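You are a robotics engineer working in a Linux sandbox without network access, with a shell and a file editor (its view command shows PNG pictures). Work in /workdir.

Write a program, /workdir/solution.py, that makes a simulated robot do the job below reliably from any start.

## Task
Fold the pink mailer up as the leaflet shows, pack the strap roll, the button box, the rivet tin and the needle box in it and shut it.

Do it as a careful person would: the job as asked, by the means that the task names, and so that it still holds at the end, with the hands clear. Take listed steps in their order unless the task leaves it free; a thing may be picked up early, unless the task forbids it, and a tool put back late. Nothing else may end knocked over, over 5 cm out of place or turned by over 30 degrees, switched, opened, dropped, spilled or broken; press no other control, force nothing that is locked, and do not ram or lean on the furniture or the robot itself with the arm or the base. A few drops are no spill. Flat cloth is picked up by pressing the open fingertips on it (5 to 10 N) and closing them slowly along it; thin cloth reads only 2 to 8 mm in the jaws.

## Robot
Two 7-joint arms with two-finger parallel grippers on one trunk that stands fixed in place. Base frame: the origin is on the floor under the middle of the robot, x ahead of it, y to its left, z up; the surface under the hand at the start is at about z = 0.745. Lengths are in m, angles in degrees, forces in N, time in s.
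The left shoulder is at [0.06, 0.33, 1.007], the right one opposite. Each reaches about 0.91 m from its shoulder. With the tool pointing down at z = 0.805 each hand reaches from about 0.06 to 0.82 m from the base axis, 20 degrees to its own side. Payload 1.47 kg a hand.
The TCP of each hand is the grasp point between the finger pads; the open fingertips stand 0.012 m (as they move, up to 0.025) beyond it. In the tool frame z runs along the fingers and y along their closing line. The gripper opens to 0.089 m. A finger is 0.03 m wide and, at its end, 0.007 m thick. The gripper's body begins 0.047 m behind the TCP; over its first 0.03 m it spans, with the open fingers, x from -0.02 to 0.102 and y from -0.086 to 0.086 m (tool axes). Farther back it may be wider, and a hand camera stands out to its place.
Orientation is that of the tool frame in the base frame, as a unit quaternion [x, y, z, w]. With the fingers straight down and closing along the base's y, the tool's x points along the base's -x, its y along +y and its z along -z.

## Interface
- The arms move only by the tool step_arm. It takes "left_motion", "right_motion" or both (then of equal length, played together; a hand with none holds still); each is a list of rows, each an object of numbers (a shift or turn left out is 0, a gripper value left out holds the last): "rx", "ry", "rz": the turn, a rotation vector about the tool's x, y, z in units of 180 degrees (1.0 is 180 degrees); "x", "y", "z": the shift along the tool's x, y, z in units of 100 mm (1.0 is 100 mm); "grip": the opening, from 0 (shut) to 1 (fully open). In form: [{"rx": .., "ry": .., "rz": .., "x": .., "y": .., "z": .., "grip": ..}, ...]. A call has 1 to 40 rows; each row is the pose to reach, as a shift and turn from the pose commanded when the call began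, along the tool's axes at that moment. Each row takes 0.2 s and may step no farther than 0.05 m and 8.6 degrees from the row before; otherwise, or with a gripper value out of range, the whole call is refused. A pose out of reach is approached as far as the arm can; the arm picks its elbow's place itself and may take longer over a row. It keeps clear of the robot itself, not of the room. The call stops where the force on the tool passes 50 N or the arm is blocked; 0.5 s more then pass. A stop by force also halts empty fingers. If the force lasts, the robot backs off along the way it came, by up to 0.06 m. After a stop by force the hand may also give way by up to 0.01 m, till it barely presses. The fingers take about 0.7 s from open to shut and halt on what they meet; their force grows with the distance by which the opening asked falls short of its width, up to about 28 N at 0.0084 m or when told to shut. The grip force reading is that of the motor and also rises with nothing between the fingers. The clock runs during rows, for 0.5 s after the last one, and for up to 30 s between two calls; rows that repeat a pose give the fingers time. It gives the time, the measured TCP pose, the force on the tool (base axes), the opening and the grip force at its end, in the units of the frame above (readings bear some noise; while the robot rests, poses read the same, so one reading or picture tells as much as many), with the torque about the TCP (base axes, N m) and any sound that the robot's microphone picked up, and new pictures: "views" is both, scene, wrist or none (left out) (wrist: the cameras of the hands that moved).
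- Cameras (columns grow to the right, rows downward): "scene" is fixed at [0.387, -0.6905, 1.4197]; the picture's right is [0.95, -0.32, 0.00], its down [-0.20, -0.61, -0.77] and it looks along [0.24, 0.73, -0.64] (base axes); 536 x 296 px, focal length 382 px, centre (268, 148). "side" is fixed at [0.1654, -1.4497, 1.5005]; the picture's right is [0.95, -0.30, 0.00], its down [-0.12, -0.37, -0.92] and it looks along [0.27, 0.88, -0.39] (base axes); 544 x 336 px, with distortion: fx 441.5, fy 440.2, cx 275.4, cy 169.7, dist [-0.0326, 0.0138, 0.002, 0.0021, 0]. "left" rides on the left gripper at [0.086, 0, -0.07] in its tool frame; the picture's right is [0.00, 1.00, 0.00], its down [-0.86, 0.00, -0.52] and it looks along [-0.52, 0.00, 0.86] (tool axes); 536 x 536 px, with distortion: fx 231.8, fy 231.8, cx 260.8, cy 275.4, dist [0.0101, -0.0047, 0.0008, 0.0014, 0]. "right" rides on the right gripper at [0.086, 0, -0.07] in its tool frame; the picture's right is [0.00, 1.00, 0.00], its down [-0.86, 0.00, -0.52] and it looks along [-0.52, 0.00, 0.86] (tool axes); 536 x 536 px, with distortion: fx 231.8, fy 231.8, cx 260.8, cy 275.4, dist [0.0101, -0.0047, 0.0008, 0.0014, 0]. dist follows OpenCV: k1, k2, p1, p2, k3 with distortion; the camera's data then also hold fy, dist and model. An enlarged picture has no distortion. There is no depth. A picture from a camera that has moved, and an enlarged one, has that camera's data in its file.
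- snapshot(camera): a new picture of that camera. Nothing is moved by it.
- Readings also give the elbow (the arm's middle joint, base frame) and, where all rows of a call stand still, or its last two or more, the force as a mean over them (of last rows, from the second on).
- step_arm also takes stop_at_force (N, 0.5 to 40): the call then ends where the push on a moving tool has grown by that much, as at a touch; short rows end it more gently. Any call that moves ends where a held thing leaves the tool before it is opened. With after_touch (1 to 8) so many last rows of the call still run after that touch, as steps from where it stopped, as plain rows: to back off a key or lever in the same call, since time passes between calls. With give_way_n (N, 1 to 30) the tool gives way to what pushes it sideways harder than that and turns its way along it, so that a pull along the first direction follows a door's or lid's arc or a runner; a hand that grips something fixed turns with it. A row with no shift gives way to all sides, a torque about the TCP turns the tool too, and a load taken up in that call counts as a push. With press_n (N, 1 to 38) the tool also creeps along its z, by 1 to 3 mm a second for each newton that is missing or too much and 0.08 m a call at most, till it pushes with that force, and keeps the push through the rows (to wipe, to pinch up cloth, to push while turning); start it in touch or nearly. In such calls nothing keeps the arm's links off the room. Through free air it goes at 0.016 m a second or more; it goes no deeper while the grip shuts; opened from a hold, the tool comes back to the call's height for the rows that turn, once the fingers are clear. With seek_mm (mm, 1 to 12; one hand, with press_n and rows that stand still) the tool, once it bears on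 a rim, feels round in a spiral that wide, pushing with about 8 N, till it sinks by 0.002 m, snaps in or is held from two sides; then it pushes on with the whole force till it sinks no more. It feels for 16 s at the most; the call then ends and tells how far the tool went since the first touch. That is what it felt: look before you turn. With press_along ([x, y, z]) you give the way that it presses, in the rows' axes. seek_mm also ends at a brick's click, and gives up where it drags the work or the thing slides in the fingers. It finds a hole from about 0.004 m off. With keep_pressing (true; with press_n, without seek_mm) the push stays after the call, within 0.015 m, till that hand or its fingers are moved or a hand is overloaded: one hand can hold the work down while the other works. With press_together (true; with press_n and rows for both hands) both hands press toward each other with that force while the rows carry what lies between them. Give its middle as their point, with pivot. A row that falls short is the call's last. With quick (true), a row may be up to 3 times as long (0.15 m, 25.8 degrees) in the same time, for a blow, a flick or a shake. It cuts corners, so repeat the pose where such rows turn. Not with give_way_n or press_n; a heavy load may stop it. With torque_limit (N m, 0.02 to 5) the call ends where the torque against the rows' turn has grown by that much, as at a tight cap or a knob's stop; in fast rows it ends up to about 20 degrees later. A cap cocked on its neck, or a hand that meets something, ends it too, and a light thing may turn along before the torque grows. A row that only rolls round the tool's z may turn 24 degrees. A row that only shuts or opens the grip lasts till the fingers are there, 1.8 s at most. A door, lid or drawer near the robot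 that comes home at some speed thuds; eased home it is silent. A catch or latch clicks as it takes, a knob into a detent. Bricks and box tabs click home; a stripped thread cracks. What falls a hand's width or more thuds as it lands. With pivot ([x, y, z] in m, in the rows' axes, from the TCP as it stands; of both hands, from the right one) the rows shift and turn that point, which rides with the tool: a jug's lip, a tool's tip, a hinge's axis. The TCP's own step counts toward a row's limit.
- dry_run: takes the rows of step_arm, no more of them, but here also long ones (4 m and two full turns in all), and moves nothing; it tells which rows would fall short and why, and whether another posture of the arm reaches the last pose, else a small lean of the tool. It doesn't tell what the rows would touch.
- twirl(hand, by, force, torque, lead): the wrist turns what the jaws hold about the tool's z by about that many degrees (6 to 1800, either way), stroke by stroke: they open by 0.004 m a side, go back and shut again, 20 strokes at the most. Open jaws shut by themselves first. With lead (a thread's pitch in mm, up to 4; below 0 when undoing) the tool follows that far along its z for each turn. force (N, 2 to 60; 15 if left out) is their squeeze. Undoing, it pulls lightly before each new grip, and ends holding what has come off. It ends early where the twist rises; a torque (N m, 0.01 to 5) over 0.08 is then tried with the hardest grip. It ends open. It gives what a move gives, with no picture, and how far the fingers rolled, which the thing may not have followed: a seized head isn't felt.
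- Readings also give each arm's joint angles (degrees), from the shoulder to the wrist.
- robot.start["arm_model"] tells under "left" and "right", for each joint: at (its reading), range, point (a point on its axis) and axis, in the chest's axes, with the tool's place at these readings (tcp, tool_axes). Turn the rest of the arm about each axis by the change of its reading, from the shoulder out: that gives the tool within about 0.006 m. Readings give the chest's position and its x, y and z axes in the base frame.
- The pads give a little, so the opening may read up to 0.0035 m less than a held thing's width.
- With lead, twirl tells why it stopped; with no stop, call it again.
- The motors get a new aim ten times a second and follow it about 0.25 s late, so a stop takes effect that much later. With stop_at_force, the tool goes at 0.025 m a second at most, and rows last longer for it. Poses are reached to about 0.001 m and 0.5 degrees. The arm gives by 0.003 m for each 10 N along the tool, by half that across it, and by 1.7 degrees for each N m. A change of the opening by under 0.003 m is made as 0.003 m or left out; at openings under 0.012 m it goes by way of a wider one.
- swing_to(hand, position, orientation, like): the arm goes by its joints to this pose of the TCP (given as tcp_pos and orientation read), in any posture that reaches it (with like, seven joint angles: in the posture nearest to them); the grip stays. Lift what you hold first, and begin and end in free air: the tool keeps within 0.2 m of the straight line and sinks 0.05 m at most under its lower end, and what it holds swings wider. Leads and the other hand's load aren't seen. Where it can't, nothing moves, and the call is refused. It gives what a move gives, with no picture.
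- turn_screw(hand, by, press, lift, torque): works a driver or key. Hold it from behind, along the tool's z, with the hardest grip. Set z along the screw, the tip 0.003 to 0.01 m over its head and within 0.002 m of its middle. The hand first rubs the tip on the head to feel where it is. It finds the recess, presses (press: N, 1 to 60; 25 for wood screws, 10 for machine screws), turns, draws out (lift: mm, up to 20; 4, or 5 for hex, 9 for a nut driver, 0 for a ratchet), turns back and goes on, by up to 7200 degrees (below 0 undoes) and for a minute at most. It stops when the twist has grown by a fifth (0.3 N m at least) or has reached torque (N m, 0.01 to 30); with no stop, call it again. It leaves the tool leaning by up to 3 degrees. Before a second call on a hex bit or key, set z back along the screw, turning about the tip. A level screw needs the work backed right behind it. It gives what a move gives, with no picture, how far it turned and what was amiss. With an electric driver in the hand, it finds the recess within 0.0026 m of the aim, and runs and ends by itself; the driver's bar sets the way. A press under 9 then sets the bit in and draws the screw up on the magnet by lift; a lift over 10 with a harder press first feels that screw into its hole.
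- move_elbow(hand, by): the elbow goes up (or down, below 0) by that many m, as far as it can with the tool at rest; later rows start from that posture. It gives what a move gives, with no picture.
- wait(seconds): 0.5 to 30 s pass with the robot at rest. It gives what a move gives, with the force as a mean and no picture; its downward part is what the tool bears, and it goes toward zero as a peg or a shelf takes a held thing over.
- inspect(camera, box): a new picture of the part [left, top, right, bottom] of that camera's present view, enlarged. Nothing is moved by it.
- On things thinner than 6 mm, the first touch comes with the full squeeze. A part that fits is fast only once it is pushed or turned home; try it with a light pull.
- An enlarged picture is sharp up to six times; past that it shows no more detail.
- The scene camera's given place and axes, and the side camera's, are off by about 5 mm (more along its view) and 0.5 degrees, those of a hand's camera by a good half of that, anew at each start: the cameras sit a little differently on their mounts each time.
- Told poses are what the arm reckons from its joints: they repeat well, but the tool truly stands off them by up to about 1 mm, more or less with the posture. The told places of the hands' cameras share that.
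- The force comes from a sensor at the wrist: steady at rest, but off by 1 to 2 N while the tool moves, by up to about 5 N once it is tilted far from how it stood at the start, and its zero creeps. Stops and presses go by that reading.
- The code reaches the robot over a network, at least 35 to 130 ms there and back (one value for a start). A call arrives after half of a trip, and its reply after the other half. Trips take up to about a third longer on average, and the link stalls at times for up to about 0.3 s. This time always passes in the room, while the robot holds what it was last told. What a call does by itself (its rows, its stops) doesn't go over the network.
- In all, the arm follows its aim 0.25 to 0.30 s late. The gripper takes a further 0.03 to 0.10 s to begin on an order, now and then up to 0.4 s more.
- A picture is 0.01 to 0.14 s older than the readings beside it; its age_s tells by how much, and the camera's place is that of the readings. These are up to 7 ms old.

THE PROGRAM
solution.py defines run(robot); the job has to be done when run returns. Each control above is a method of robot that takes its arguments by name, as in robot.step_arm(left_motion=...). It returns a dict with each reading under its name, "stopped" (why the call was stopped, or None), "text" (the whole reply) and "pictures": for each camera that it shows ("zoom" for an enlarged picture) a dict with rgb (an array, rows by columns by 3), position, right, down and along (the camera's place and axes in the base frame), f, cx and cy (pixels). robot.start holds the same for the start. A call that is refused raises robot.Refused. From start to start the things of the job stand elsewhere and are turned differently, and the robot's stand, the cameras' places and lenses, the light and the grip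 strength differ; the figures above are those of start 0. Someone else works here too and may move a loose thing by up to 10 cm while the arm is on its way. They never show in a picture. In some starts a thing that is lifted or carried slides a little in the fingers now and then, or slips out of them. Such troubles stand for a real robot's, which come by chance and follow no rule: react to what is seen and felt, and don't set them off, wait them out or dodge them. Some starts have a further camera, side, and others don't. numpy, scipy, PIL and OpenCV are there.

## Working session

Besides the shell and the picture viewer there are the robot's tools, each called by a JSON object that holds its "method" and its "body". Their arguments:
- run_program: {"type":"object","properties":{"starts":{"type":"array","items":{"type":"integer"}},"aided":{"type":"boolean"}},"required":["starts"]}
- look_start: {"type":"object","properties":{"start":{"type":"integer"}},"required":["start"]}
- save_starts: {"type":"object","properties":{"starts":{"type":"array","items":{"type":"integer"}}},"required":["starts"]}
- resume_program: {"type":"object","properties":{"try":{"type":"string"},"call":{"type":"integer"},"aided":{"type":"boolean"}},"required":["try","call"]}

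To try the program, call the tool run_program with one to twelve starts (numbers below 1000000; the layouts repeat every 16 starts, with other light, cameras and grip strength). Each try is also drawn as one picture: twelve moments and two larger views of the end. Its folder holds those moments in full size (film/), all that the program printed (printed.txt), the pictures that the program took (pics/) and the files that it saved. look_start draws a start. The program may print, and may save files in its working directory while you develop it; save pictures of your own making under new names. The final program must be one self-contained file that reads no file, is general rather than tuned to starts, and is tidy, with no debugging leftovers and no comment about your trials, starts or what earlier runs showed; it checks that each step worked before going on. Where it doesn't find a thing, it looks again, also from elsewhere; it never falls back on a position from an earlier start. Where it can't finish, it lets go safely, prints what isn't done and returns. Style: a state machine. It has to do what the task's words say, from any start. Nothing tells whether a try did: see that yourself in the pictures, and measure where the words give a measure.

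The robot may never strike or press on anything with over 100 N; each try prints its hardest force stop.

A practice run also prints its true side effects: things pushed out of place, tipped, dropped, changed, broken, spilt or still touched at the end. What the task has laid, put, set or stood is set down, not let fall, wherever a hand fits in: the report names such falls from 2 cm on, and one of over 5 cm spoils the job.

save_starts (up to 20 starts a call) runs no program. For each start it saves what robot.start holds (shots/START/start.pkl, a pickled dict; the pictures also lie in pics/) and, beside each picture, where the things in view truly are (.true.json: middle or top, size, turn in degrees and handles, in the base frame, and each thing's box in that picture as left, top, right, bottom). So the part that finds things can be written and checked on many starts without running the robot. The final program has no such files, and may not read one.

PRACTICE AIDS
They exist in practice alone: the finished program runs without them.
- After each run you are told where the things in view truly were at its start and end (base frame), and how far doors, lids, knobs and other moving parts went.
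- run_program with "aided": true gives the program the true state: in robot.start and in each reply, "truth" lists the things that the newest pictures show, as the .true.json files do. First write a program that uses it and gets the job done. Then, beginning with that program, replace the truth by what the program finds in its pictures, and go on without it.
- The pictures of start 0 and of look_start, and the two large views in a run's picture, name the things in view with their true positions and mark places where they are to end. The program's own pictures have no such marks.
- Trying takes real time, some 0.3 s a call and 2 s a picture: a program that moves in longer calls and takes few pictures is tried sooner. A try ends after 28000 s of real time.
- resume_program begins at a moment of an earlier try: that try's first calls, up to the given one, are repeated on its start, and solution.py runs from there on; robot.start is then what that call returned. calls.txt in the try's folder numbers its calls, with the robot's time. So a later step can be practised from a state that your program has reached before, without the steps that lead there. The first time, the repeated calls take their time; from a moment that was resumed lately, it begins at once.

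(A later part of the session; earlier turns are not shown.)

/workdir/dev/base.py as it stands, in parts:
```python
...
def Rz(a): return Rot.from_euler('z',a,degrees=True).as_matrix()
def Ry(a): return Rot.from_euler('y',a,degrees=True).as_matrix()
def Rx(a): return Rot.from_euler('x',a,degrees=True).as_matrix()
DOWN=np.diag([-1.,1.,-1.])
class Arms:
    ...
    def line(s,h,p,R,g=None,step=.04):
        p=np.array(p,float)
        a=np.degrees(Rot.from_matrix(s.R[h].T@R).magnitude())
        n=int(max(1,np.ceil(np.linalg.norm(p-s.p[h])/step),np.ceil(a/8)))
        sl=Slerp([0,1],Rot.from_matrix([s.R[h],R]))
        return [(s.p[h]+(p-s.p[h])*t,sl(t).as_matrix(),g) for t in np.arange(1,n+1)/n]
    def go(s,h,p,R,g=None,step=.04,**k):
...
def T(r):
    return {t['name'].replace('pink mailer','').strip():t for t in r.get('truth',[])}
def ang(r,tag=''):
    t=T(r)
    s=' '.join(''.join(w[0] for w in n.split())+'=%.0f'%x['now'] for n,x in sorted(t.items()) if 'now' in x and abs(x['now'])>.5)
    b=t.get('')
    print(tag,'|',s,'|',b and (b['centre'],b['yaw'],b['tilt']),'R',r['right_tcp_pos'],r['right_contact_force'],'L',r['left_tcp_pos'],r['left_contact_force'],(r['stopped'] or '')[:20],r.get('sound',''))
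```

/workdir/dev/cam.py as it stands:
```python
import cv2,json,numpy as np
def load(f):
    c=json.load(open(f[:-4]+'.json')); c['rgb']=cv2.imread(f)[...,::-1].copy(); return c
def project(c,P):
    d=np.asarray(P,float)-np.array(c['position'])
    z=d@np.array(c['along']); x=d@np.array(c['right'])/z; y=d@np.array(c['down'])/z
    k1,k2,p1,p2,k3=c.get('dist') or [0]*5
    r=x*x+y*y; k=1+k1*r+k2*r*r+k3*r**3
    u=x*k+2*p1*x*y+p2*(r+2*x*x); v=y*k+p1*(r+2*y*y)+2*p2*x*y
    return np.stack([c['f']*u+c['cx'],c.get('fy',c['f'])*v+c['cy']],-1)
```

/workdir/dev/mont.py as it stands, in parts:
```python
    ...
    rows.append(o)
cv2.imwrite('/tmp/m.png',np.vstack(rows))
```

{"method": "run_program", "body": {"starts": [0], "aided": true}}

```text
start 0: the program ran to its end; ended at 29 s after 21 calls; force stops 0; side effects: order box is still touched; picture: runs/006_start0/film.png
truly, at the start (base frame, m): pink mailer middle [0.556, 0.065, 0.746], turned -90.0 degrees; strap roll middle [0.654, 0.399, 0.76], turned -93.0 degrees; pink mailer inside top [0.56, 0.065, 0.748], turned -90.0 degrees; button box middle [0.565, 0.408, 0.759], turned -99.0 degrees; rivet tin middle [0.653, -0.275, 0.759], turned -88.0 degrees; needle box middle [0.563, -0.274, 0.758], turned -93.0 degrees; pink mailer left front ear middle [0.464, 0.188, 0.746], turned to -0.0 degrees (shut 90.0, open 0.0); pink mailer front wall middle [0.463, 0.065, 0.746], turned to 0.0 degrees (shut 90.0, open 0.0); pink mailer left outer wall middle [0.556, 0.195, 0.746], turned to 0.0 degrees (shut 90.0, open 0.0); pink mailer left wall top middle [0.556, 0.23, 0.746], turned to 0.0 degrees (shut 90.0, open 0.0); pink mailer right front ear middle [0.464, -0.057, 0.746], turned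 to -0.0 degrees (shut 90.0, open 0.0); pink mailer left inner wall middle [0.556, 0.264, 0.746], turned to 0.0 degrees (shut 90.0, open 0.0); pink mailer right inner wall middle [0.555, -0.134, 0.746], turned to 0.0 degrees (shut 90.0, open 0.0); pink mailer right wall top middle [0.556, -0.1, 0.746], turned to 0.0 degrees (shut 90.0, open 0.0); pink mailer right outer wall middle [0.556, -0.065, 0.746], turned to 0.0 degrees (shut 90.0, open 0.0); pink mailer left back ear middle [0.647, 0.187, 0.746], turned to 0.0 degrees (shut 90.0, open 0.0)
truly, at the end (base frame, m): pink mailer middle [0.562, 0.065, 0.746], turned -89.0 degrees; strap roll middle [0.654, 0.399, 0.76], turned -93.0 degrees; pink mailer inside top [0.566, 0.065, 0.748], turned -89.0 degrees; button box middle [0.565, 0.408, 0.759], turned -99.0 degrees; rivet tin middle [0.653, -0.275, 0.759], turned -88.0 degrees; needle box middle [0.563, -0.274, 0.758], turned -93.0 degrees; pink mailer left outer wall middle [0.56, 0.195, 0.747], turned to 0.0 degrees (shut 90.0, open 0.0); pink mailer front wall middle [0.469, 0.063, 0.747], turned to 0.0 degrees (shut 90.0, open 0.0); pink mailer left back ear middle [0.651, 0.189, 0.747], turned to 0.0 degrees (shut 90.0, open 0.0); pink mailer left wall top middle [0.559, 0.23, 0.747], turned to -0.0 degrees (shut 90.0, open 0.0); pink mailer right front ear middle [0.472, -0.059, 0.747], turned to -0.0 degrees (shut 90.0, open 0.0); pink mailer back wall middle [0.655, 0.067, 0.746], turned to 0.0 degrees (shut 90.0, open 0.0); pink mailer right outer wall middle [0.564, -0.065, 0.747], turned to -0.0 degrees (shut 90.0, open 0.0); pink mailer left front ear middle [0.468, 0.186, 0.747], turned to 0.0 degrees (shut 90.0, open 0.0); pink mailer left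 inner wall middle [0.558, 0.264, 0.747], turned to -0.0 degrees (shut 90.0, open 0.0); pink mailer right wall top middle [0.565, -0.1, 0.747], turned to 0.0 degrees (shut 90.0, open 0.0)
truly, parts that move: pink mailer left front ear turns from 90 (shut) to 0 (open) degrees: -0 at the start, -0 to -0 on the way, 0 at the end; pink mailer front wall turns from 90 (shut) to 0 (open) degrees: 0 at the start, 0 to 7.5 on the way, 0 at the end; pink mailer left outer wall turns from 90 (shut) to 0 (open) degrees: 0 at the start, 0 to 0 on the way, 0 at the end; pink mailer left wall top turns from 90 (shut) to 0 (open) degrees: 0 at the start, 0 to 0 on the way, -0 at the end; pink mailer right front ear turns from 90 (shut) to 0 (open) degrees: -0 at the start, -0 to -0 on the way, -0 at the end; pink mailer left inner wall turns from 90 (shut) to 0 (open) degrees: 0 at the start, 0 to 0 on the way, -0 at the end; pink mailer right inner wall turns from 90 (shut) to 0 (open) degrees: 0 at the start, 0 to 0 on the way, 0 at the end; pink mailer right wall top turns from 90 (shut) to 0 (open) degrees: 0 at the start, 0 to 0 on the way, 0 at the end
 |  | ([0.556, 0.065, 0.746], -90.0, 0) R [0.4421, -0.1381, 1.0578] [0.1, -0.5, -0.3] L [0.5759, 0.1359, 0.7757] [-0.3, 0.0, 0.7] stopped in row 5 (le 
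 |  | ([0.557, 0.065, 0.746], -90.0, 0) R [0.4416, -0.1381, 1.058] [0.0, -0.4, -0.2] L [0.5774, 0.1356, 0.7751] [-6.6, 1.7, 20.1]  
[[-2.20828221e-16  9.94521895e-01  1.04528463e-01]
 [ 1.00000000e+00  2.22044605e-16  0.00000000e+00]
 [-2.32099813e-17  1.04528463e-01 -9.94521895e-01]]
 |  | ([0.557, 0.065, 0.746], -90.0, 0) R [0.4398, 0.0251, 0.7712] [-0.1, -0.1, -0.1] L [0.5776, 0.1356, 0.7751] [-5.9, 1.8, 20.1] stopped in row 6 (ri 
0.4988463489032576
 |  | ([0.557, 0.065, 0.746], -90.0, 0) R [0.4418, 0.0249, 0.7714] [0.0, -0.5, 0.1] L [0.5776, 0.1356, 0.7751] [-6.4, 1.9, 20.4] stopped in row 3 (ri 
 |  | ([0.557, 0.065, 0.746], -90.0, 0) R [0.4528, 0.0247, 0.7714] [-1.1, -0.4, -0.1] L [0.5777, 0.1356, 0.7751] [-6.3, 1.7, 20.2]  
0 | fw=1 | ([0.559, 0.065, 0.746], -90.0, 0) R [0.4554, 0.0251, 0.7731] [-3.9, -2.3, -0.6] L [0.579, 0.1356, 0.7751] [-5.0, 1.0, 20.8]  
1 | fw=3 | ([0.561, 0.065, 0.746], -89.0, 0) R [0.4579, 0.0243, 0.7754] [-5.3, -2.7, -0.9] L [0.5799, 0.1359, 0.7749] [-2.5, 1.1, 19.9]  
2 | fw=6 | ([0.561, 0.065, 0.746], -89.0, 0) R [0.4589, 0.024, 0.7778] [-6.1, -3.9, -0.9] L [0.5803, 0.1359, 0.7749] [-1.7, 1.1, 19.4]  
3 | fw=8 | ([0.562, 0.065, 0.746], -89.0, 0) R [0.4597, 0.0239, 0.78] [-6.1, -3.5, -1.5] L [0.5805, 0.136, 0.7752] [-1.1, 1.0, 19.4]  
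4 |  | ([0.562, 0.065, 0.746], -89.0, 0) R [0.4647, 0.0251, 0.7862] [-0.1, -0.2, 0.0] L [0.5807, 0.136, 0.7752] [-0.8, 1.1, 19.2]  
5 |  | ([0.562, 0.065, 0.746], -89.0, 0) R [0.4768, 0.0244, 0.7892] [0.0, -0.1, 0.0] L [0.5807, 0.136, 0.7752] [-0.9, 1.1, 19.0]  
6 |  | ([0.562, 0.065, 0.746], -89.0, 0) R [0.4882, 0.0251, 0.7924] [-0.3, -0.3, -0.1] L [0.5807, 0.136, 0.7752] [-0.8, 1.2, 18.9]  
7 |  | ([0.562, 0.065, 0.746], -89.0, 0) R [0.4996, 0.0249, 0.7959] [0.0, -0.2, 0.0] L [0.5807, 0.136, 0.7752] [-1.0, 1.1, 19.5]  
 |  | ([0.562, 0.065, 0.746], -89.0, 0) R [0.4994, 0.0248, 0.7958] [0.0, -0.3, 0.1] L [0.5807, 0.136, 0.7752] [-0.9, 0.8, 19.3]
```

```bash
cd /workdir; cat dev/base.py > solution.py; cat >> solution.py <<'E'
def run(robot):
    A=Arms(robot)
    C=np.array([.5557,.0653,.745])
    def tip(h,p,R,g=0,off=(0,0,24),**k): return A.go(h,C+(np.array(p)-R@np.array(off))/1000,R,g,**k)
    RL=Rx(-25)@Rz(0)@DOWN
    RL=Ry(20)@Rz(180)@DOWN
    RL=Rx(-30)@Rz(90)@DOWN
    tip('left',[45,30,120],RL)
    tip('left',[45,30,15],RL)
    r=tip('left',[45,30,-5],RL,step=.002,stop_at_force=3); ang(r)
    r=robot.step_arm(left_motion=[{}]*5,press_n=25,keep_pressing=True,press_along=list(RL.T@[0,0,-1.])); ang(r)
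    RR=Ry(-4)@Rz(-90)@DOWN
    off=(0,-22.3,23.7)
    v=30
    tip('right',[-135,v,100],RR,.5,off)
    tip('right',[-135,v,8],RR,.5,off)
    r=tip('right',[-135,v,-5],RR,.5,off,step=.002,stop_at_force=2); ang(r)
    z=(r['right_tcp_pos'][2]-.745)*1000+(RR@off)[2]
    print(z)
    r=tip('right',[-125,v,z],RR,.5,off,views='both'); ang(r)
    def rel(d,**k):
        n=k.pop('n',4)
        r=robot.step_arm(right_motion=[dict(zip('xyz',map(float,RR.T@np.array(d)*(i+1)/n/100))) for i in range(n)],**k)
        A.p['right']=np.array(r['right_tcp_pos']); return r
    k=dict(press_n=9,press_along=list(RR.T@[1.,0,0]))
    ang(rel([0,0,0],n=10,**k))
    for i in range(10):
        ang(rel([0,0,3],**k),i)
    ang(robot.wait(seconds=.5))
    robot.inspect(camera='scene',box=[130,80,330,230])
    robot.snapshot(camera='right')
E
```

```text
(no output)
```

{"method": "run_program", "body": {"starts": [0], "aided": true}}

```text
start 0: the program ran to its end; ended at 26 s after 22 calls; force stops 0; side effects: order box is still touched; picture: runs/007_start0/film.png
truly, at the start (base frame, m): pink mailer middle [0.556, 0.065, 0.746], turned -90.0 degrees; strap roll middle [0.654, 0.399, 0.76], turned -93.0 degrees; pink mailer inside top [0.56, 0.065, 0.748], turned -90.0 degrees; button box middle [0.565, 0.408, 0.759], turned -99.0 degrees; rivet tin middle [0.653, -0.275, 0.759], turned -88.0 degrees; needle box middle [0.563, -0.274, 0.758], turned -93.0 degrees; pink mailer left front ear middle [0.464, 0.188, 0.746], turned to -0.0 degrees (shut 90.0, open 0.0); pink mailer front wall middle [0.463, 0.065, 0.746], turned to 0.0 degrees (shut 90.0, open 0.0); pink mailer left outer wall middle [0.556, 0.195, 0.746], turned to 0.0 degrees (shut 90.0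, open 0.0); pink mailer left wall top middle [0.556, 0.23, 0.746], turned to 0.0 degrees (shut 90.0, open 0.0); pink mailer right front ear middle [0.464, -0.057, 0.746], turned to -0.0 degrees (shut 90.0, open 0.0); pink mailer left inner wall middle [0.556, 0.264, 0.746], turned to 0.0 degrees (shut 90.0, open 0.0); pink mailer right inner wall middle [0.555, -0.134, 0.746], turned to 0.0 degrees (shut 90.0, open 0.0); pink mailer right wall top middle [0.556, -0.1, 0.746], turned to 0.0 degrees (shut 90.0, open 0.0); pink mailer right outer wall middle [0.556, -0.065, 0.746], turned to 0.0 degrees (shut 90.0, open 0.0); pink mailer left back ear middle [0.647, 0.187, 0.746], turned to 0.0 degrees (shut 90.0, open 0.0)
truly, at the end (base frame, m): pink mailer middle [0.558, 0.065, 0.746], turned -90.0 degrees; strap roll middle [0.654, 0.399, 0.76], turned -93.0 degrees; pink mailer inside top [0.562, 0.065, 0.748], turned -90.0 degrees; button box middle [0.565, 0.408, 0.759], turned -99.0 degrees; rivet tin middle [0.653, -0.275, 0.759], turned -88.0 degrees; needle box middle [0.563, -0.274, 0.758], turned -93.0 degrees; pink mailer back wall middle [0.651, 0.064, 0.746], turned to 0.0 degrees (shut 90.0, open 0.0); pink mailer left back ear middle [0.651, 0.187, 0.747], turned to 0.0 degrees (shut 90.0, open 0.0); pink mailer left outer wall middle [0.559, 0.195, 0.747], turned to 0.0 degrees (shut 90.0, open 0.0); pink mailer left wall top middle [0.559, 0.23, 0.747], turned to -0.0 degrees (shut 90.0, open 0.0); pink mailer front wall middle [0.466, 0.065, 0.747], turned to 0.0 degrees (shut 90.0, open 0.0); pink mailer lid middle [0.743, 0.064, 0.747], turned to -0.0 degrees (shut 90.0, open 0.0); pink mailer left lid wing middle [0.744, 0.174, 0.747], turned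 to 0.0 degrees (shut 90.0, open 0.0); pink mailer left front ear middle [0.467, 0.187, 0.747], turned to 0.0 degrees (shut 90.0, open 0.0); pink mailer left inner wall middle [0.559, 0.264, 0.747], turned to -0.0 degrees (shut 90.0, open 0.0); pink mailer right back ear middle [0.65, -0.058, 0.747], turned to 0.0 degrees (shut 90.0, open 0.0)
truly, parts that move: pink mailer left front ear turns from 90 (shut) to 0 (open) degrees: -0 at the start, -0 to -0 on the way, 0 at the end; pink mailer front wall turns from 90 (shut) to 0 (open) degrees: 0 at the start, 0 to 0 on the way, 0 at the end; pink mailer left outer wall turns from 90 (shut) to 0 (open) degrees: 0 at the start, 0 to 0 on the way, 0 at the end; pink mailer left wall top turns from 90 (shut) to 0 (open) degrees: 0 at the start, 0 to 0 on the way, -0 at the end; pink mailer right front ear turns from 90 (shut) to 0 (open) degrees: -0 at the start, -0 to -0 on the way, -0 at the end; pink mailer left inner wall turns from 90 (shut) to 0 (open) degrees: 0 at the start, 0 to 0 on the way, -0 at the end; pink mailer right inner wall turns from 90 (shut) to 0 (open) degrees: 0 at the start, 0 to 0 on the way, 0 at the end; pink mailer right wall top turns from 90 (shut) to 0 (open) degrees: 0 at the start, 0 to 0 on the way, 0 at the end
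.4]  
SHORT None ['right hand out of reach, approached as far as the arm can: row 12 (row 12: the arm would meet the other arm; short by 0.02 m and 6.0 degrees)']
SHORT None ['right hand out of reach, approached as far as the arm can: row 1 (row 1: the arm would meet the other arm; short by 0.031 m and 2.0 degrees)']
SHORT None ['right hand out of reach, approached as far as the arm can: row 4 (row 4: the arm would meet the other arm; short by 0.004 m and 0.0 degrees)']
 |  | ([0.558, 0.065, 0.746], -90.0, 0) R [0.4407, 0.0809, 0.8749] [0.1, -0.4, 0.2] L [0.6032, 0.1072, 0.7752] [-8.5, 2.8, 25.2]  
104.70216264434818
SHORT None ['right hand out of reach, approached as far as the arm can: row 1 (row 1: the arm would meet the other arm; short by 0.018 m and 6.0 degrees)']
 |  | ([0.558, 0.065, 0.746], -90.0, 0) R [0.4407, 0.0808, 0.8749] [0.1, -0.4, 0.2] L [0.6032, 0.1072, 0.7752] [-8.4, 2.8, 25.2]  
 |  | ([0.558, 0.065, 0.746], -90.0, 0) R [0.4778, 0.0841, 0.8744] [-0.2, 0.0, 0.0] L [0.6033, 0.1072, 0.7752] [-8.2, 2.6, 25.4]  
0 |  | ([0.558, 0.065, 0.746], -90.0, 0) R [0.4911, 0.086, 0.8769] [-0.1, -0.3, 0.1] L [0.6034, 0.1071, 0.7754] [-8.0, 2.6, 24.9]  
1 |  | ([0.558, 0.065, 0.746], -90.0, 0) R [0.4925, 0.0861, 0.8778] [-0.3, 0.0, 0.2] L [0.6034, 0.1071, 0.7754] [-7.7, 2.6, 24.9]  
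2 |  | ([0.558, 0.065, 0.746], -90.0, 0) R [0.493, 0.0856, 0.8781] [-0.1, 0.1, 0.2] L [0.6035, 0.1071, 0.7754] [-7.9, 2.5, 24.8]  
3 |  | ([0.558, 0.065, 0.746], -90.0, 0) R [0.494, 0.0856, 0.8775] [0.0, -0.1, -0.1] L [0.6035, 0.1071, 0.7754] [-7.5, 2.5, 24.7]  
4 |  | ([0.558, 0.065, 0.746], -90.0, 0) R [0.4939, 0.0857, 0.8777] [-0.1, -0.3, -0.1] L [0.6035, 0.1071, 0.7754] [-7.6, 2.6, 24.8]  
5 |  | ([0.558, 0.065, 0.746], -90.0, 0) R [0.4939, 0.0857, 0.8777] [0.0, -0.1, -0.2] L [0.6036, 0.1071, 0.7754] [-7.5, 2.6, 24.9]  
6 |  | ([0.558, 0.065, 0.746], -90.0, 0) R [0.4939, 0.0857, 0.8777] [-0.2, -0.1, 0.0] L [0.6036, 0.1071, 0.7754] [-7.4, 2.5, 24.8]  
7 |  | ([0.558, 0.065, 0.746], -90.0, 0) R [0.4939, 0.0857, 0.8777] [0.1, -0.1, -0.1] L [0.6036, 0.1071, 0.7754] [-7.3, 2.4, 24.4]  
8 |  | ([0.558, 0.065, 0.746], -90.0, 0) R [0.4939, 0.0857, 0.8777] [0.0, -0.1, -0.1] L [0.6037, 0.1071, 0.7754] [-7.1, 2.5, 24.7]  
9 |  | ([0.558, 0.065, 0.746], -90.0, 0) R [0.4939, 0.0857, 0.8777] [0.0, -0.1, 0.0] L [0.6037, 0.1071, 0.7754] [-7.3, 2.3, 24.6]  
 |  | ([0.558, 0.065, 0.746], -90.0, 0) R [0.4939, 0.0857, 0.8777] [0.0, -0.2, -0.1] L [0.6037, 0.1071, 0.7754] [-7.0, 2.4, 24.7]
```

```bash
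cd /workdir; cat dev/base.py > solution.py; cat >> solution.py <<'E'
def run(robot):
    A=Arms(robot)
    C=np.array([.5557,.0653,.745])
    def tip(h,p,R,g=0,off=(0,0,24),**k): return A.go(h,C+(np.array(p)-R@np.array(off))/1000,R,g,**k)
    RL=Rx(-25)@Rz(90)@DOWN
    o=(-15,0,12)
    tip('left',[5,60,120],RL,1,o)
    tip('left',[5,60,15],RL,1,o)
    r=tip('left',[5,60,-5],RL,1,o,step=.002,stop_at_force=3); ang(r)
    r=robot.step_arm(left_motion=[{}]*5,press_n=30,keep_pressing=True,press_along=list(RL.T@[0,0,-1.])); ang(r)
    RR=Ry(-4)@Rz(-90)@DOWN
    off=(0,-22.3,23.7)
    v=-70
    tip('right',[-135,v,100],RR,.5,off)
    tip('right',[-135,v,8],RR,.5,off)
    r=tip('right',[-135,v,-5],RR,.5,off,step=.002,stop_at_force=2); ang(r)
    z=(r['right_tcp_pos'][2]-.745)*1000+(RR@off)[2]
    print(z)
    r=tip('right',[-125,v,z],RR,.5,off,views='both'); ang(r)
    def rel(d,**k):
        n=k.pop('n',4)
        r=robot.step_arm(right_motion=[dict(zip('xyz',map(float,RR.T@np.array(d)*(i+1)/n/100))) for i in range(n)],**k)
        A.p['right']=np.array(r['right_tcp_pos']); return r
    k=dict(press_n=8,press_along=list(RR.T@[1.,0,0]))
    ang(rel([0,0,0],n=10,**k))
    for i in range(10):
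        ang(rel([0,0,3],**k),i)
    ang(robot.wait(seconds=.5))
    robot.inspect(camera='scene',box=[130,80,330,230])
    robot.snapshot(camera='right')
E
```

```text
(no output)
```

{"method": "run_program", "body": {"starts": [0], "aided": true}}

```text
start 0: the program ran to its end; ended at 33 s after 22 calls; force stops 0; side effects: order box is still touched; picture: runs/008_start0/film.png
truly, at the start (base frame, m): pink mailer middle [0.556, 0.065, 0.746], turned -90.0 degrees; strap roll middle [0.654, 0.399, 0.76], turned -93.0 degrees; pink mailer inside top [0.56, 0.065, 0.748], turned -90.0 degrees; button box middle [0.565, 0.408, 0.759], turned -99.0 degrees; rivet tin middle [0.653, -0.275, 0.759], turned -88.0 degrees; needle box middle [0.563, -0.274, 0.758], turned -93.0 degrees; pink mailer left front ear middle [0.464, 0.188, 0.746], turned to -0.0 degrees (shut 90.0, open 0.0); pink mailer front wall middle [0.463, 0.065, 0.746], turned to 0.0 degrees (shut 90.0, open 0.0); pink mailer left outer wall middle [0.556, 0.195, 0.746], turned to 0.0 degrees (shut 90.0, open 0.0); pink mailer left wall top middle [0.556, 0.23, 0.746], turned to 0.0 degrees (shut 90.0, open 0.0); pink mailer right front ear middle [0.464, -0.057, 0.746], turned to -0.0 degrees (shut 90.0, open 0.0); pink mailer left inner wall middle [0.556, 0.264, 0.746], turned to 0.0 degrees (shut 90.0, open 0.0); pink mailer right inner wall middle [0.555, -0.134, 0.746], turned to 0.0 degrees (shut 90.0, open 0.0); pink mailer right wall top middle [0.556, -0.1, 0.746], turned to 0.0 degrees (shut 90.0, open 0.0); pink mailer right outer wall middle [0.556, -0.065, 0.746], turned to 0.0 degrees (shut 90.0, open 0.0); pink mailer left back ear middle [0.647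, 0.187, 0.746], turned to 0.0 degrees (shut 90.0, open 0.0)
truly, at the end (base frame, m): pink mailer middle [0.562, 0.065, 0.746], turned -89.0 degrees; strap roll middle [0.654, 0.399, 0.76], turned -93.0 degrees; pink mailer inside top [0.566, 0.065, 0.748], turned -89.0 degrees; button box middle [0.565, 0.408, 0.759], turned -99.0 degrees; rivet tin middle [0.653, -0.275, 0.759], turned -88.0 degrees; needle box middle [0.563, -0.274, 0.758], turned -93.0 degrees; pink mailer left outer wall middle [0.559, 0.195, 0.747], turned to 0.1 degrees (shut 90.0, open 0.0); pink mailer right outer wall middle [0.566, -0.065, 0.747], turned to 0.1 degrees (shut 90.0, open 0.0); pink mailer right front ear middle [0.474, -0.059, 0.747], turned to 0.0 degrees (shut 90.0, open 0.0); pink mailer back wall middle [0.656, 0.068, 0.746], turned to 0.0 degrees (shut 90.0, open 0.0); pink mailer front wall middle [0.47, 0.063, 0.747], turned to 0.0 degrees (shut 90.0, open 0.0); pink mailer left back ear middle [0.651, 0.19, 0.747], turned to 0.0 degrees (shut 90.0, open 0.0); pink mailer right wall top middle [0.566, -0.1, 0.747], turned to -0.0 degrees (shut 90.0, open 0.0); pink mailer left wall top middle [0.558, 0.23, 0.747], turned to -0.0 degrees (shut 90.0, open 0.0); pink mailer left front ear middle [0.468, 0.185, 0.747], turned to 0.0 degrees (shut 90.0, open 0.0); pink mailer right back ear middle [0.657, -0.055, 0.747], turned to -0.0 degrees (shut 90.0, open 0.0)
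truly, parts that move: pink mailer left front ear turns from 90 (shut) to 0 (open) degrees: -0 at the start, -0 to -0 on the way, 0 at the end; pink mailer front wall turns from 90 (shut) to 0 (open) degrees: 0 at the start, 0 to 7.4 on the way, 0 at the end; pink mailer left outer wall turns from 90 (shut) to 0 (open) degrees: 0 at the start, 0 to 0.1 on the way, 0.1 at the end; pink mailer left wall top turns from 90 (shut) to 0 (open) degrees: 0 at the start, 0 to 0 on the way, -0 at the end; pink mailer right front ear turns from 90 (shut) to 0 (open) degrees: -0 at the start, -0 to -0 on the way, 0 at the end; pink mailer left inner wall turns from 90 (shut) to 0 (open) degrees: 0 at the start, 0 to 0 on the way, -0 at the end; pink mailer right inner wall turns from 90 (shut) to 0 (open) degrees: 0 at the start, 0 to 0 on the way, -0 at the end; pink mailer right wall top turns from 90 (shut) to 0 (open) degrees: 0 at the start, 0 to 0 on the way, -0 at the end
 |  | ([0.556, 0.065, 0.746], -90.0, 0) R [0.4421, -0.1381, 1.0578] [0.1, -0.2, -0.2] L [0.5606, 0.1176, 0.7649] [0.1, 0.0, 0.3] stopped in row 8 (le 
 |  | ([0.556, 0.065, 0.746], -90.0, 0) R [0.4411, -0.1382, 1.0581] [0.0, -0.2, -0.2] L [0.5628, 0.117, 0.7637] [-9.7, 3.2, 29.8]  
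 |  | ([0.557, 0.065, 0.746], -90.0, 0) R [0.4404, -0.0052, 0.7706] [-0.2, 0.1, 0.1] L [0.5631, 0.1169, 0.7637] [-8.8, 3.1, 29.4] stopped in row 6 (ri 
0.4021626443481239
 |  | ([0.557, 0.065, 0.746], -90.0, 0) R [0.4509, -0.0046, 0.7702] [-0.6, -0.7, 1.6] L [0.5631, 0.1169, 0.7637] [-8.8, 3.0, 29.4]  
 |  | ([0.558, 0.065, 0.746], -90.0, 0) R [0.4562, -0.0047, 0.7701] [-7.3, -2.8, 3.7] L [0.5645, 0.1169, 0.7637] [-6.8, 2.6, 30.2]  
0 | fw=1 | ([0.559, 0.065, 0.746], -89.0, 0) R [0.4575, -0.0051, 0.7712] [-6.1, -1.5, -0.5] L [0.5653, 0.117, 0.7638] [-5.3, 2.2, 29.6]  
1 | fw=3 | ([0.56, 0.065, 0.746], -89.0, 0) R [0.4587, -0.0054, 0.7733] [-6.7, -2.7, -0.5] L [0.5656, 0.117, 0.7638] [-4.7, 1.9, 29.4]  
2 | fw=5 | ([0.562, 0.065, 0.746], -89.0, 0) R [0.4605, -0.0059, 0.776] [-6.4, -3.0, -1.1] L [0.566, 0.1166, 0.7633] [-4.5, 1.8, 28.5]  
3 | fw=7 | ([0.562, 0.065, 0.746], -89.0, 0) R [0.462, -0.006, 0.7785] [-7.2, -2.9, -1.4] L [0.5661, 0.1166, 0.7633] [-4.1, 1.6, 28.1]  
4 |  | ([0.562, 0.065, 0.746], -89.0, 0) R [0.4716, -0.0046, 0.7857] [-0.1, 0.1, 0.0] L [0.5661, 0.1165, 0.7633] [-4.7, 1.5, 28.6]  
5 |  | ([0.562, 0.065, 0.746], -89.0, 0) R [0.4852, -0.0046, 0.7879] [-0.1, -0.3, 0.0] L [0.5661, 0.1165, 0.7632] [-4.6, 1.7, 28.4]  
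6 |  | ([0.562, 0.065, 0.746], -89.0, 0) R [0.4985, -0.004, 0.7912] [-0.1, -0.1, -0.2] L [0.5661, 0.1165, 0.7632] [-4.8, 1.7, 28.6]  
7 |  | ([0.562, 0.065, 0.746], -89.0, 0) R [0.5119, -0.0041, 0.7949] [0.1, -0.2, 0.3] L [0.5661, 0.1165, 0.7632] [-4.6, 1.6, 28.3]  
8 |  | ([0.562, 0.065, 0.746], -89.0, 0) R [0.5252, -0.0044, 0.797] [0.0, -0.2, -0.1] L [0.5661, 0.1165, 0.7632] [-5.0, 1.7, 28.7]  
9 |  | ([0.562, 0.065, 0.746], -89.0, 0) R [0.538, -0.0039, 0.8003] [-0.2, -0.5, 0.0] L [0.5661, 0.1165, 0.7632] [-4.5, 1.6, 28.5]  
 |  | ([0.562, 0.065, 0.746], -89.0, 0) R [0.5379, -0.0039, 0.8003] [-0.4, -0.5, 0.1] L [0.5661, 0.1164, 0.7632] [-4.6, 1.6, 28.4]
```

```bash
cd /workdir; cat >> dev/cam.py <<'E'
def ray(c,px):
    K=np.array([[c['f'],0,c['cx']],[0,c.get('fy',c['f']),c['cy']],[0,0,1.]])
    n=cv2.undistortPoints(np.asarray(px,float).reshape(-1,1,2),K,np.array(c.get('dist') or [0]*5,float)).reshape(-1,2)
    return n[:,:1]*np.array(c['right'])+n[:,1:]*np.array(c['down'])+np.array(c['along'])
def onplane(c,px,z):
    d=ray(c,px); p=np.array(c['position']); return p+d*((z-p[2])/d[:,2:])
E
cat > /tmp/c.py <<'E'
import sys; sys.path.insert(0,'dev')
from cam import *
out=[]
for s in range(16):
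    ims=[]
    x,y=np.meshgrid(np.arange(150,1100,3)/1000,np.arange(650,-650,-3)/1000)
    acc=None
    for n in('left','right'):
        c=load(f'shots/{s}/pics/000_{n}.png')
        q=project(c,np.stack([x,y,0*x+.745],-1)).astype('f4')
        im=cv2.remap(c['rgb'],q[...,0]-.5,q[...,1]-.5,cv2.INTER_LINEAR)[...,::-1].copy()
        if acc is None:acc=im
        else:
            m=(y<0.0)&(im.max(2)>50)|(acc.max(2)<50); acc[m]=im[m]
    for k in range(200,1100,100): cv2.line(acc,((k-150)//3,0),((k-150)//3,12),(0,255,255))
    cv2.putText(acc,str(s),(5,30),0,.7,(0,255,255),2)
    out.append(acc)
out+= [0*acc]*2
cv2.imwrite('/tmp/m.png',np.vstack([np.hstack(out[i*6:i*6+6]) for i in range(3)]))
E
python3 /tmp/c.py
```

```text
(no output)
```

View /tmp/m.png

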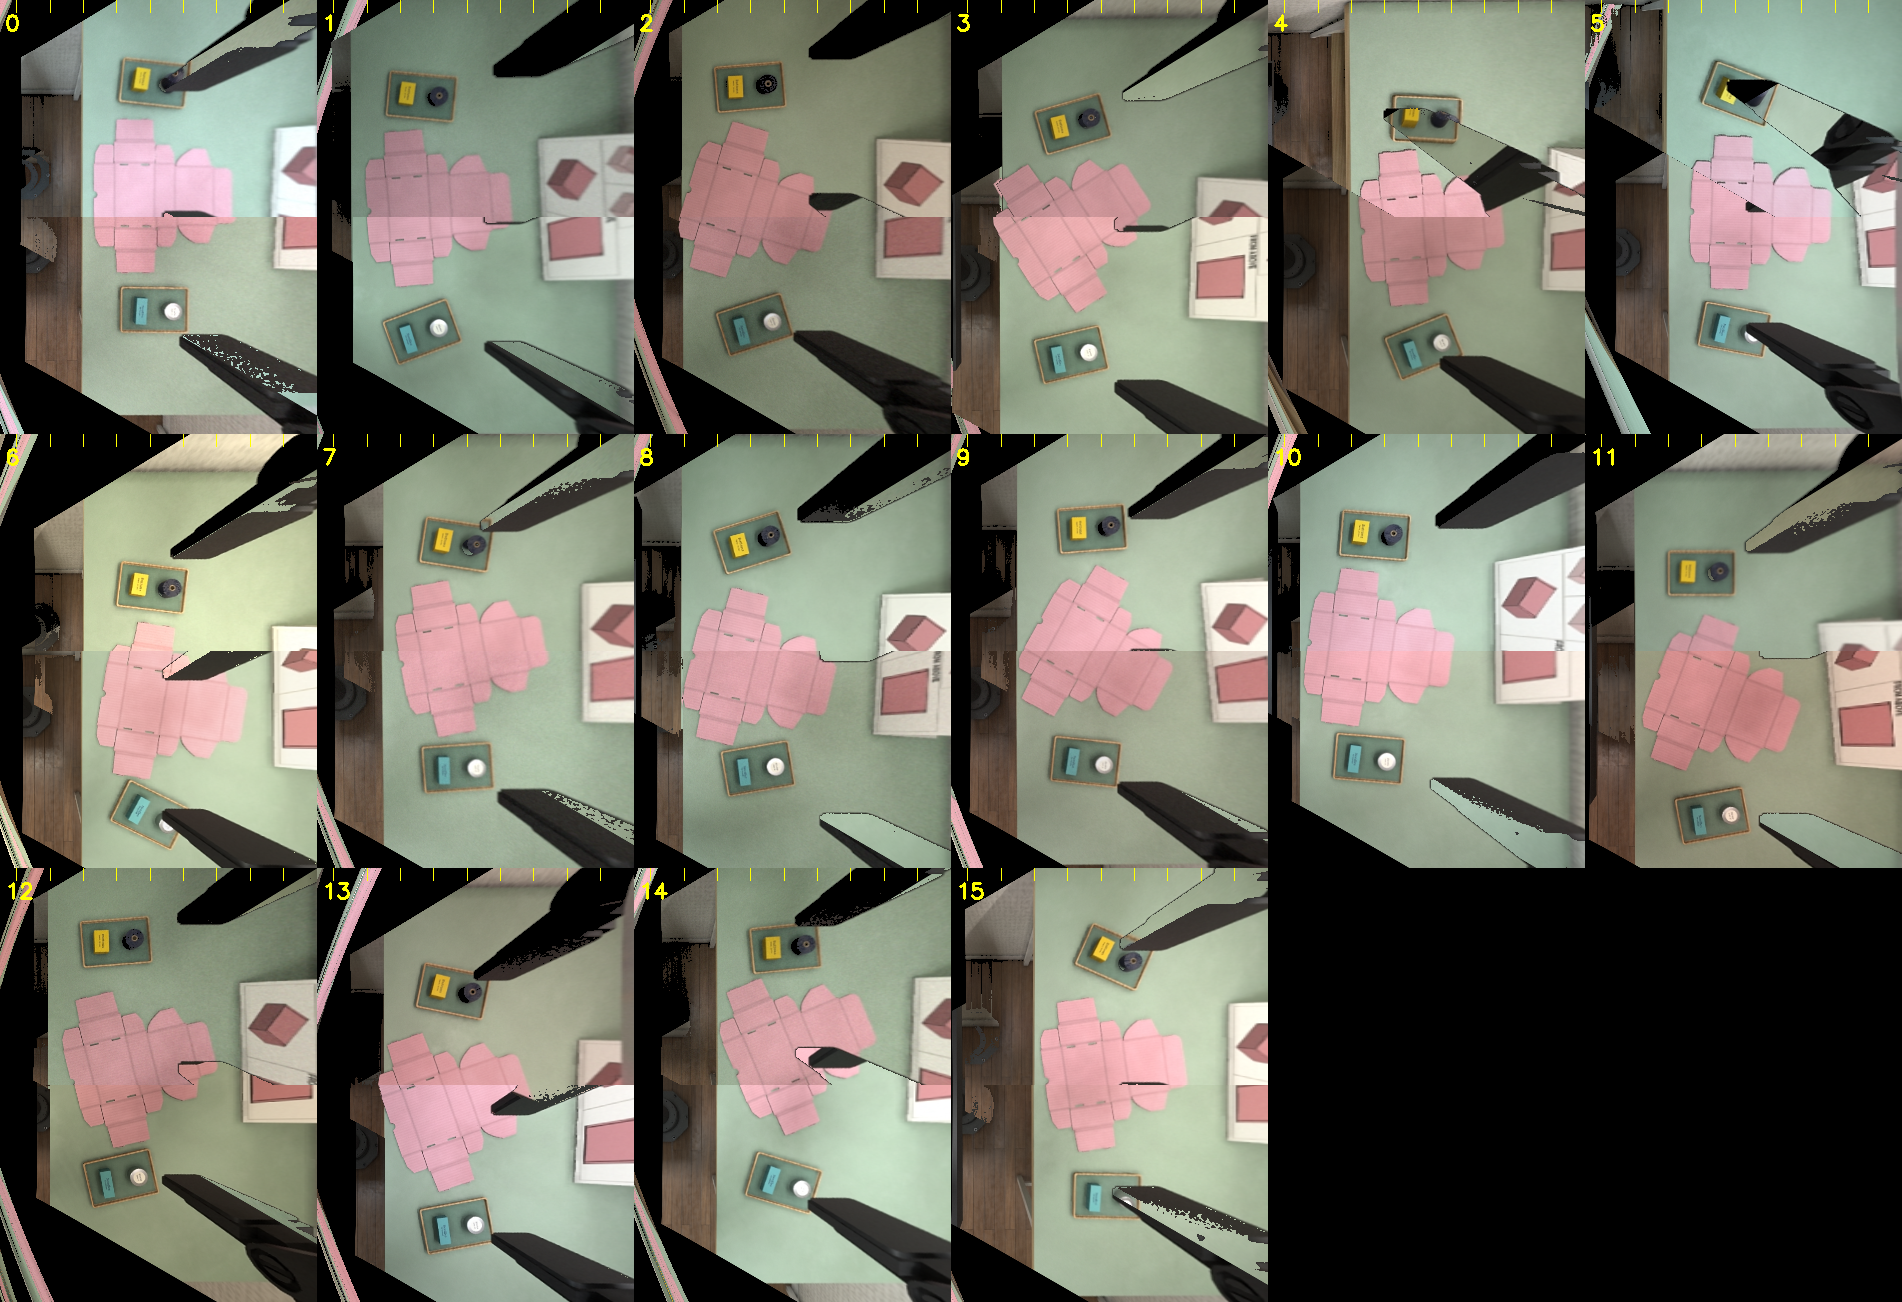

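```bash
cd /workdir; cat dev/base.py > solution.py; cat >> solution.py <<'E'
def run(robot):
    A=Arms(robot)
    C=np.array([.5557,.0653,.745])
    def tip(h,p,R,g=0,off=(0,0,24),**k): return A.go(h,C+(np.array(p)-R@np.array(off))/1000,R,g,**k)
    RL=Rx(-25)@Rz(90)@DOWN
    o=(-15,0,12)
    tip('left',[5,0,120],RL,1,o)
    tip('left',[5,0,15],RL,1,o)
    r=tip('left',[5,0,-5],RL,1,o,step=.002,stop_at_force=3); ang(r)
    k=dict(press_along=list(RL.T@[0,0,-1.]))
    r=robot.step_arm(left_motion=[{}]*5,press_n=6,**k); ang(r)
    r=robot.step_arm(left_motion=[dict(zip('xyz',map(float,RL.T@np.array([-70,0,0])*(i+1)/10/100))) for i in range(10)],press_n=6,**k); ang(r)
    A.p['left']=np.array(r['left_tcp_pos'])
    r=A.go('left',A.p['left']+[0,0,.02],RL); ang(r)
    C[:2]=T(r)['']['centre'][:2]
    tip('left',[15,70,15],RL,.5,(-15,0,24))
    r=tip('left',[15,70,-5],RL,.5,(-15,0,24),step=.002,stop_at_force=3); ang(r)
    r=robot.step_arm(left_motion=[{}]*5,press_n=15,keep_pressing=True,**k); ang(r)
    RR=Ry(-40)@Rz(-90)@DOWN
    off=(0,7,24)
    v=-60
    tip('right',[-150,v,100],RR,0,off)
    tip('right',[-150,v,-12],RR,0,off)
    r=tip('right',[-112,v,-12],RR,0,off,views='both'); ang(r)
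    def pol(t,r=50): return [-61.5-r*np.cos(np.radians(t)),v,1.3+r*np.sin(np.radians(t))]
    cur=-10
    for top in (30,60,90,120):
        for t in range(cur+10,top+1,10):
            r=tip('right',pol(t),RR,0,off,step=.004); r=robot.wait(seconds=.5); ang(r,t); print('   ',r['right_mean force'])
        for t in range(top-10,max(-11,top-71),-10):
            r=tip('right',pol(t),RR,0,off,step=.004); r=robot.wait(seconds=.5); ang(r,t); print('   ',r['right_mean force'])
            cur=t
        r=robot.wait(seconds=10); ang(r,'wait')
    robot.inspect(camera='scene',box=[130,80,330,230])
    robot.snapshot(camera='right')
E
sed -i "s/,'L',r\['left_tcp_pos'\]/,'L'/" solution.py
```

```text
(no output)
```

{"method": "run_program", "body": {"starts": [0], "aided": true}}

```text
start 0: the program ran to its end; ended at 191 s after 130 calls; force stops 0; side effects: order box is still touched; picture: runs/009_start0/film.png
truly, at the start (base frame, m): pink mailer middle [0.556, 0.065, 0.746], turned -90.0 degrees; strap roll middle [0.654, 0.399, 0.76], turned -93.0 degrees; pink mailer inside top [0.56, 0.065, 0.748], turned -90.0 degrees; button box middle [0.565, 0.408, 0.759], turned -99.0 degrees; rivet tin middle [0.653, -0.275, 0.759], turned -88.0 degrees; needle box middle [0.563, -0.274, 0.758], turned -93.0 degrees; pink mailer left front ear middle [0.464, 0.188, 0.746], turned to -0.0 degrees (shut 90.0, open 0.0); pink mailer front wall middle [0.463, 0.065, 0.746], turned to 0.0 degrees (shut 90.0, open 0.0); pink mailer left outer wall middle [0.556, 0.195, 0.746], turned to 0.0 degrees (shut 90.0, open 0.0); pink mailer left wall top middle [0.556, 0.23, 0.746], turned to 0.0 degrees (shut 90.0, open 0.0); pink mailer right front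 ear middle [0.464, -0.057, 0.746], turned to -0.0 degrees (shut 90.0, open 0.0); pink mailer left inner wall middle [0.556, 0.264, 0.746], turned to 0.0 degrees (shut 90.0, open 0.0); pink mailer right inner wall middle [0.555, -0.134, 0.746], turned to 0.0 degrees (shut 90.0, open 0.0); pink mailer right wall top middle [0.556, -0.1, 0.746], turned to 0.0 degrees (shut 90.0, open 0.0); pink mailer right outer wall middle [0.556, -0.065, 0.746], turned to 0.0 degrees (shut 90.0, open 0.0); pink mailer left back ear middle [0.647, 0.187, 0.746], turned to 0.0 degrees (shut 90.0, open 0.0)
truly, at the end (base frame, m): pink mailer middle [0.525, 0.065, 0.746], turned -88.0 degrees; strap roll middle [0.654, 0.399, 0.76], turned -93.0 degrees; pink mailer inside top [0.529, 0.065, 0.748], turned -88.0 degrees; button box middle [0.565, 0.408, 0.759], turned -99.0 degrees; rivet tin middle [0.653, -0.275, 0.759], turned -88.0 degrees; needle box middle [0.563, -0.274, 0.758], turned -93.0 degrees; pink mailer left outer wall middle [0.52, 0.195, 0.747], turned to 0.0 degrees (shut 90.0, open 0.0); pink mailer front wall middle [0.433, 0.061, 0.747], turned to 0.0 degrees (shut 90.0, open 0.0); pink mailer right front ear middle [0.439, -0.061, 0.747], turned to -0.0 degrees (shut 90.0, open 0.0); pink mailer left back ear middle [0.612, 0.191, 0.747], turned to 0.0 degrees (shut 90.0, open 0.0); pink mailer left wall top middle [0.518, 0.23, 0.747], turned to -0.0 degrees (shut 90.0, open 0.0); pink mailer back wall middle [0.619, 0.069, 0.746], turned to 0.0 degrees (shut 90.0, open 0.0); pink mailer left front ear middle [0.429, 0.184, 0.747], turned to 0.0 degrees (shut 90.0, open 0.0); pink mailer left inner wall middle [0.517, 0.264, 0.747], turned to -0.0 degrees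 (shut 90.0, open 0.0); pink mailer right outer wall middle [0.531, -0.065, 0.747], turned to 0.0 degrees (shut 90.0, open 0.0); pink mailer right wall top middle [0.532, -0.099, 0.747], turned to -0.0 degrees (shut 90.0, open 0.0)
truly, parts that move: pink mailer left front ear turns from 90 (shut) to 0 (open) degrees: -0 at the start, -0 to -0 on the way, 0 at the end; pink mailer front wall turns from 90 (shut) to 0 (open) degrees: 0 at the start, 0 to 4.6 on the way, 0 at the end; pink mailer left outer wall turns from 90 (shut) to 0 (open) degrees: 0 at the start, 0 to 0.1 on the way, 0 at the end; pink mailer left wall top turns from 90 (shut) to 0 (open) degrees: 0 at the start, 0 to 0 on the way, -0 at the end; pink mailer right front ear turns from 90 (shut) to 0 (open) degrees: -0 at the start, -0 to -0 on the way, -0 at the end; pink mailer left inner wall turns from 90 (shut) to 0 (open) degrees: 0 at the start, 0 to 0 on the way, -0 at the end; pink mailer right inner wall turns from 90 (shut) to 0 (open) degrees: 0 at the start, 0 to 0 on the way, 0 at the end; pink mailer right wall top turns from 90 (shut) to 0 (open) degrees: 0 at the start, 0 to 0 on the way, -0 at the end
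.47, 0.26]
wait |  | ([0.525, 0.065, 0.746], -88.0, 0) R [0.3898, 0.005, 0.7765] [0.0, -0.5, 0.2] L [-2.2, 0.9, 14.7]  
30 |  | ([0.525, 0.065, 0.746], -88.0, 0) R [0.3933, 0.0049, 0.7842] [-0.1, -0.1, 0.1] L [-2.2, 0.8, 14.8]  
    [-0.12, -0.21, 0.16]
40 |  | ([0.525, 0.065, 0.746], -88.0, 0) R [0.399, 0.0052, 0.7914] [-0.3, -0.7, 0.4] L [-2.1, 0.7, 14.8]  
    [-0.25, -0.62, 0.34]
50 |  | ([0.525, 0.065, 0.746], -88.0, 0) R [0.4043, 0.0052, 0.7978] [-0.5, -0.6, 0.0] L [-1.9, 0.7, 14.8]  
    [-0.46, -0.56, -0.03]
60 |  | ([0.525, 0.065, 0.746], -88.0, 0) R [0.4115, 0.0046, 0.8026] [-0.4, -0.3, -0.1] L [-2.2, 0.8, 14.9]  
    [-0.42, -0.26, -0.13]
70 |  | ([0.525, 0.065, 0.746], -88.0, 0) R [0.4196, 0.0049, 0.8062] [0.0, -0.4, 0.2] L [-2.0, 0.8, 14.7]  
    [-0.05, -0.35, 0.16]
80 |  | ([0.525, 0.065, 0.746], -88.0, 0) R [0.4282, 0.0045, 0.8085] [-0.3, -0.5, 0.1] L [-2.1, 0.7, 14.8]  
    [-0.06, -0.47, 0.02]
90 |  | ([0.525, 0.065, 0.746], -88.0, 0) R [0.437, 0.0045, 0.8089] [-0.4, -0.3, 0.1] L [-2.1, 0.8, 14.9]  
    [-0.28, -0.24, -0.01]
100 |  | ([0.525, 0.065, 0.746], -88.0, 0) R [0.4457, 0.0047, 0.808] [-0.3, -0.5, -0.2] L [-2.1, 0.7, 14.8]  
    [-0.28, -0.36, -0.07]
110 |  | ([0.525, 0.065, 0.746], -88.0, 0) R [0.454, 0.0048, 0.8061] [-0.2, -0.1, 0.2] L [-2.1, 0.6, 14.8]  
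    [-0.24, -0.12, 0.2]
120 |  | ([0.525, 0.065, 0.746], -88.0, 0) R [0.4617, 0.0046, 0.8017] [-0.4, -0.1, 0.1] L [-1.9, 0.8, 14.8]  
    [-0.34, -0.07, 0.03]
110 |  | ([0.525, 0.065, 0.746], -88.0, 0) R [0.4541, 0.0043, 0.8062] [-0.1, -0.5, 0.0] L [-2.1, 0.8, 14.8]  
    [-0.18, -0.65, -0.02]
100 |  | ([0.525, 0.065, 0.746], -88.0, 0) R [0.4458, 0.0048, 0.808] [0.0, -0.5, -0.2] L [-2.0, 0.6, 14.9]  
    [-0.17, -0.52, -0.1]
90 |  | ([0.525, 0.065, 0.746], -88.0, 0) R [0.4367, 0.0047, 0.8092] [0.1, -0.1, 0.0] L [-2.0, 0.9, 14.9]  
    [0.07, 0.04, -0.04]
80 |  | ([0.525, 0.065, 0.746], -88.0, 0) R [0.4283, 0.0048, 0.808] [0.0, -0.2, 0.1] L [-1.7, 0.8, 14.8]  
    [0.01, -0.27, 0.15]
70 |  | ([0.525, 0.065, 0.746], -88.0, 0) R [0.4197, 0.005, 0.8065] [0.2, 0.1, 0.3] L [-2.0, 0.6, 14.7]  
    [0.15, 0.03, 0.25]
60 |  | ([0.525, 0.065, 0.746], -88.0, 0) R [0.412, 0.0048, 0.8029] [0.2, 0.0, 0.2] L [-2.0, 0.7, 14.8]  
    [0.18, -0.15, 0.14]
50 |  | ([0.525, 0.065, 0.746], -88.0, 0) R [0.4047, 0.0047, 0.7975] [0.3, -0.5, -0.1] L [-2.0, 0.7, 14.8]  
    [0.27, -0.36, -0.08]
wait |  | ([0.525, 0.065, 0.746], -88.0, 0) R [0.4047, 0.0047, 0.7975] [0.1, -0.4, -0.1] L [-2.0, 0.8, 14.8]
```

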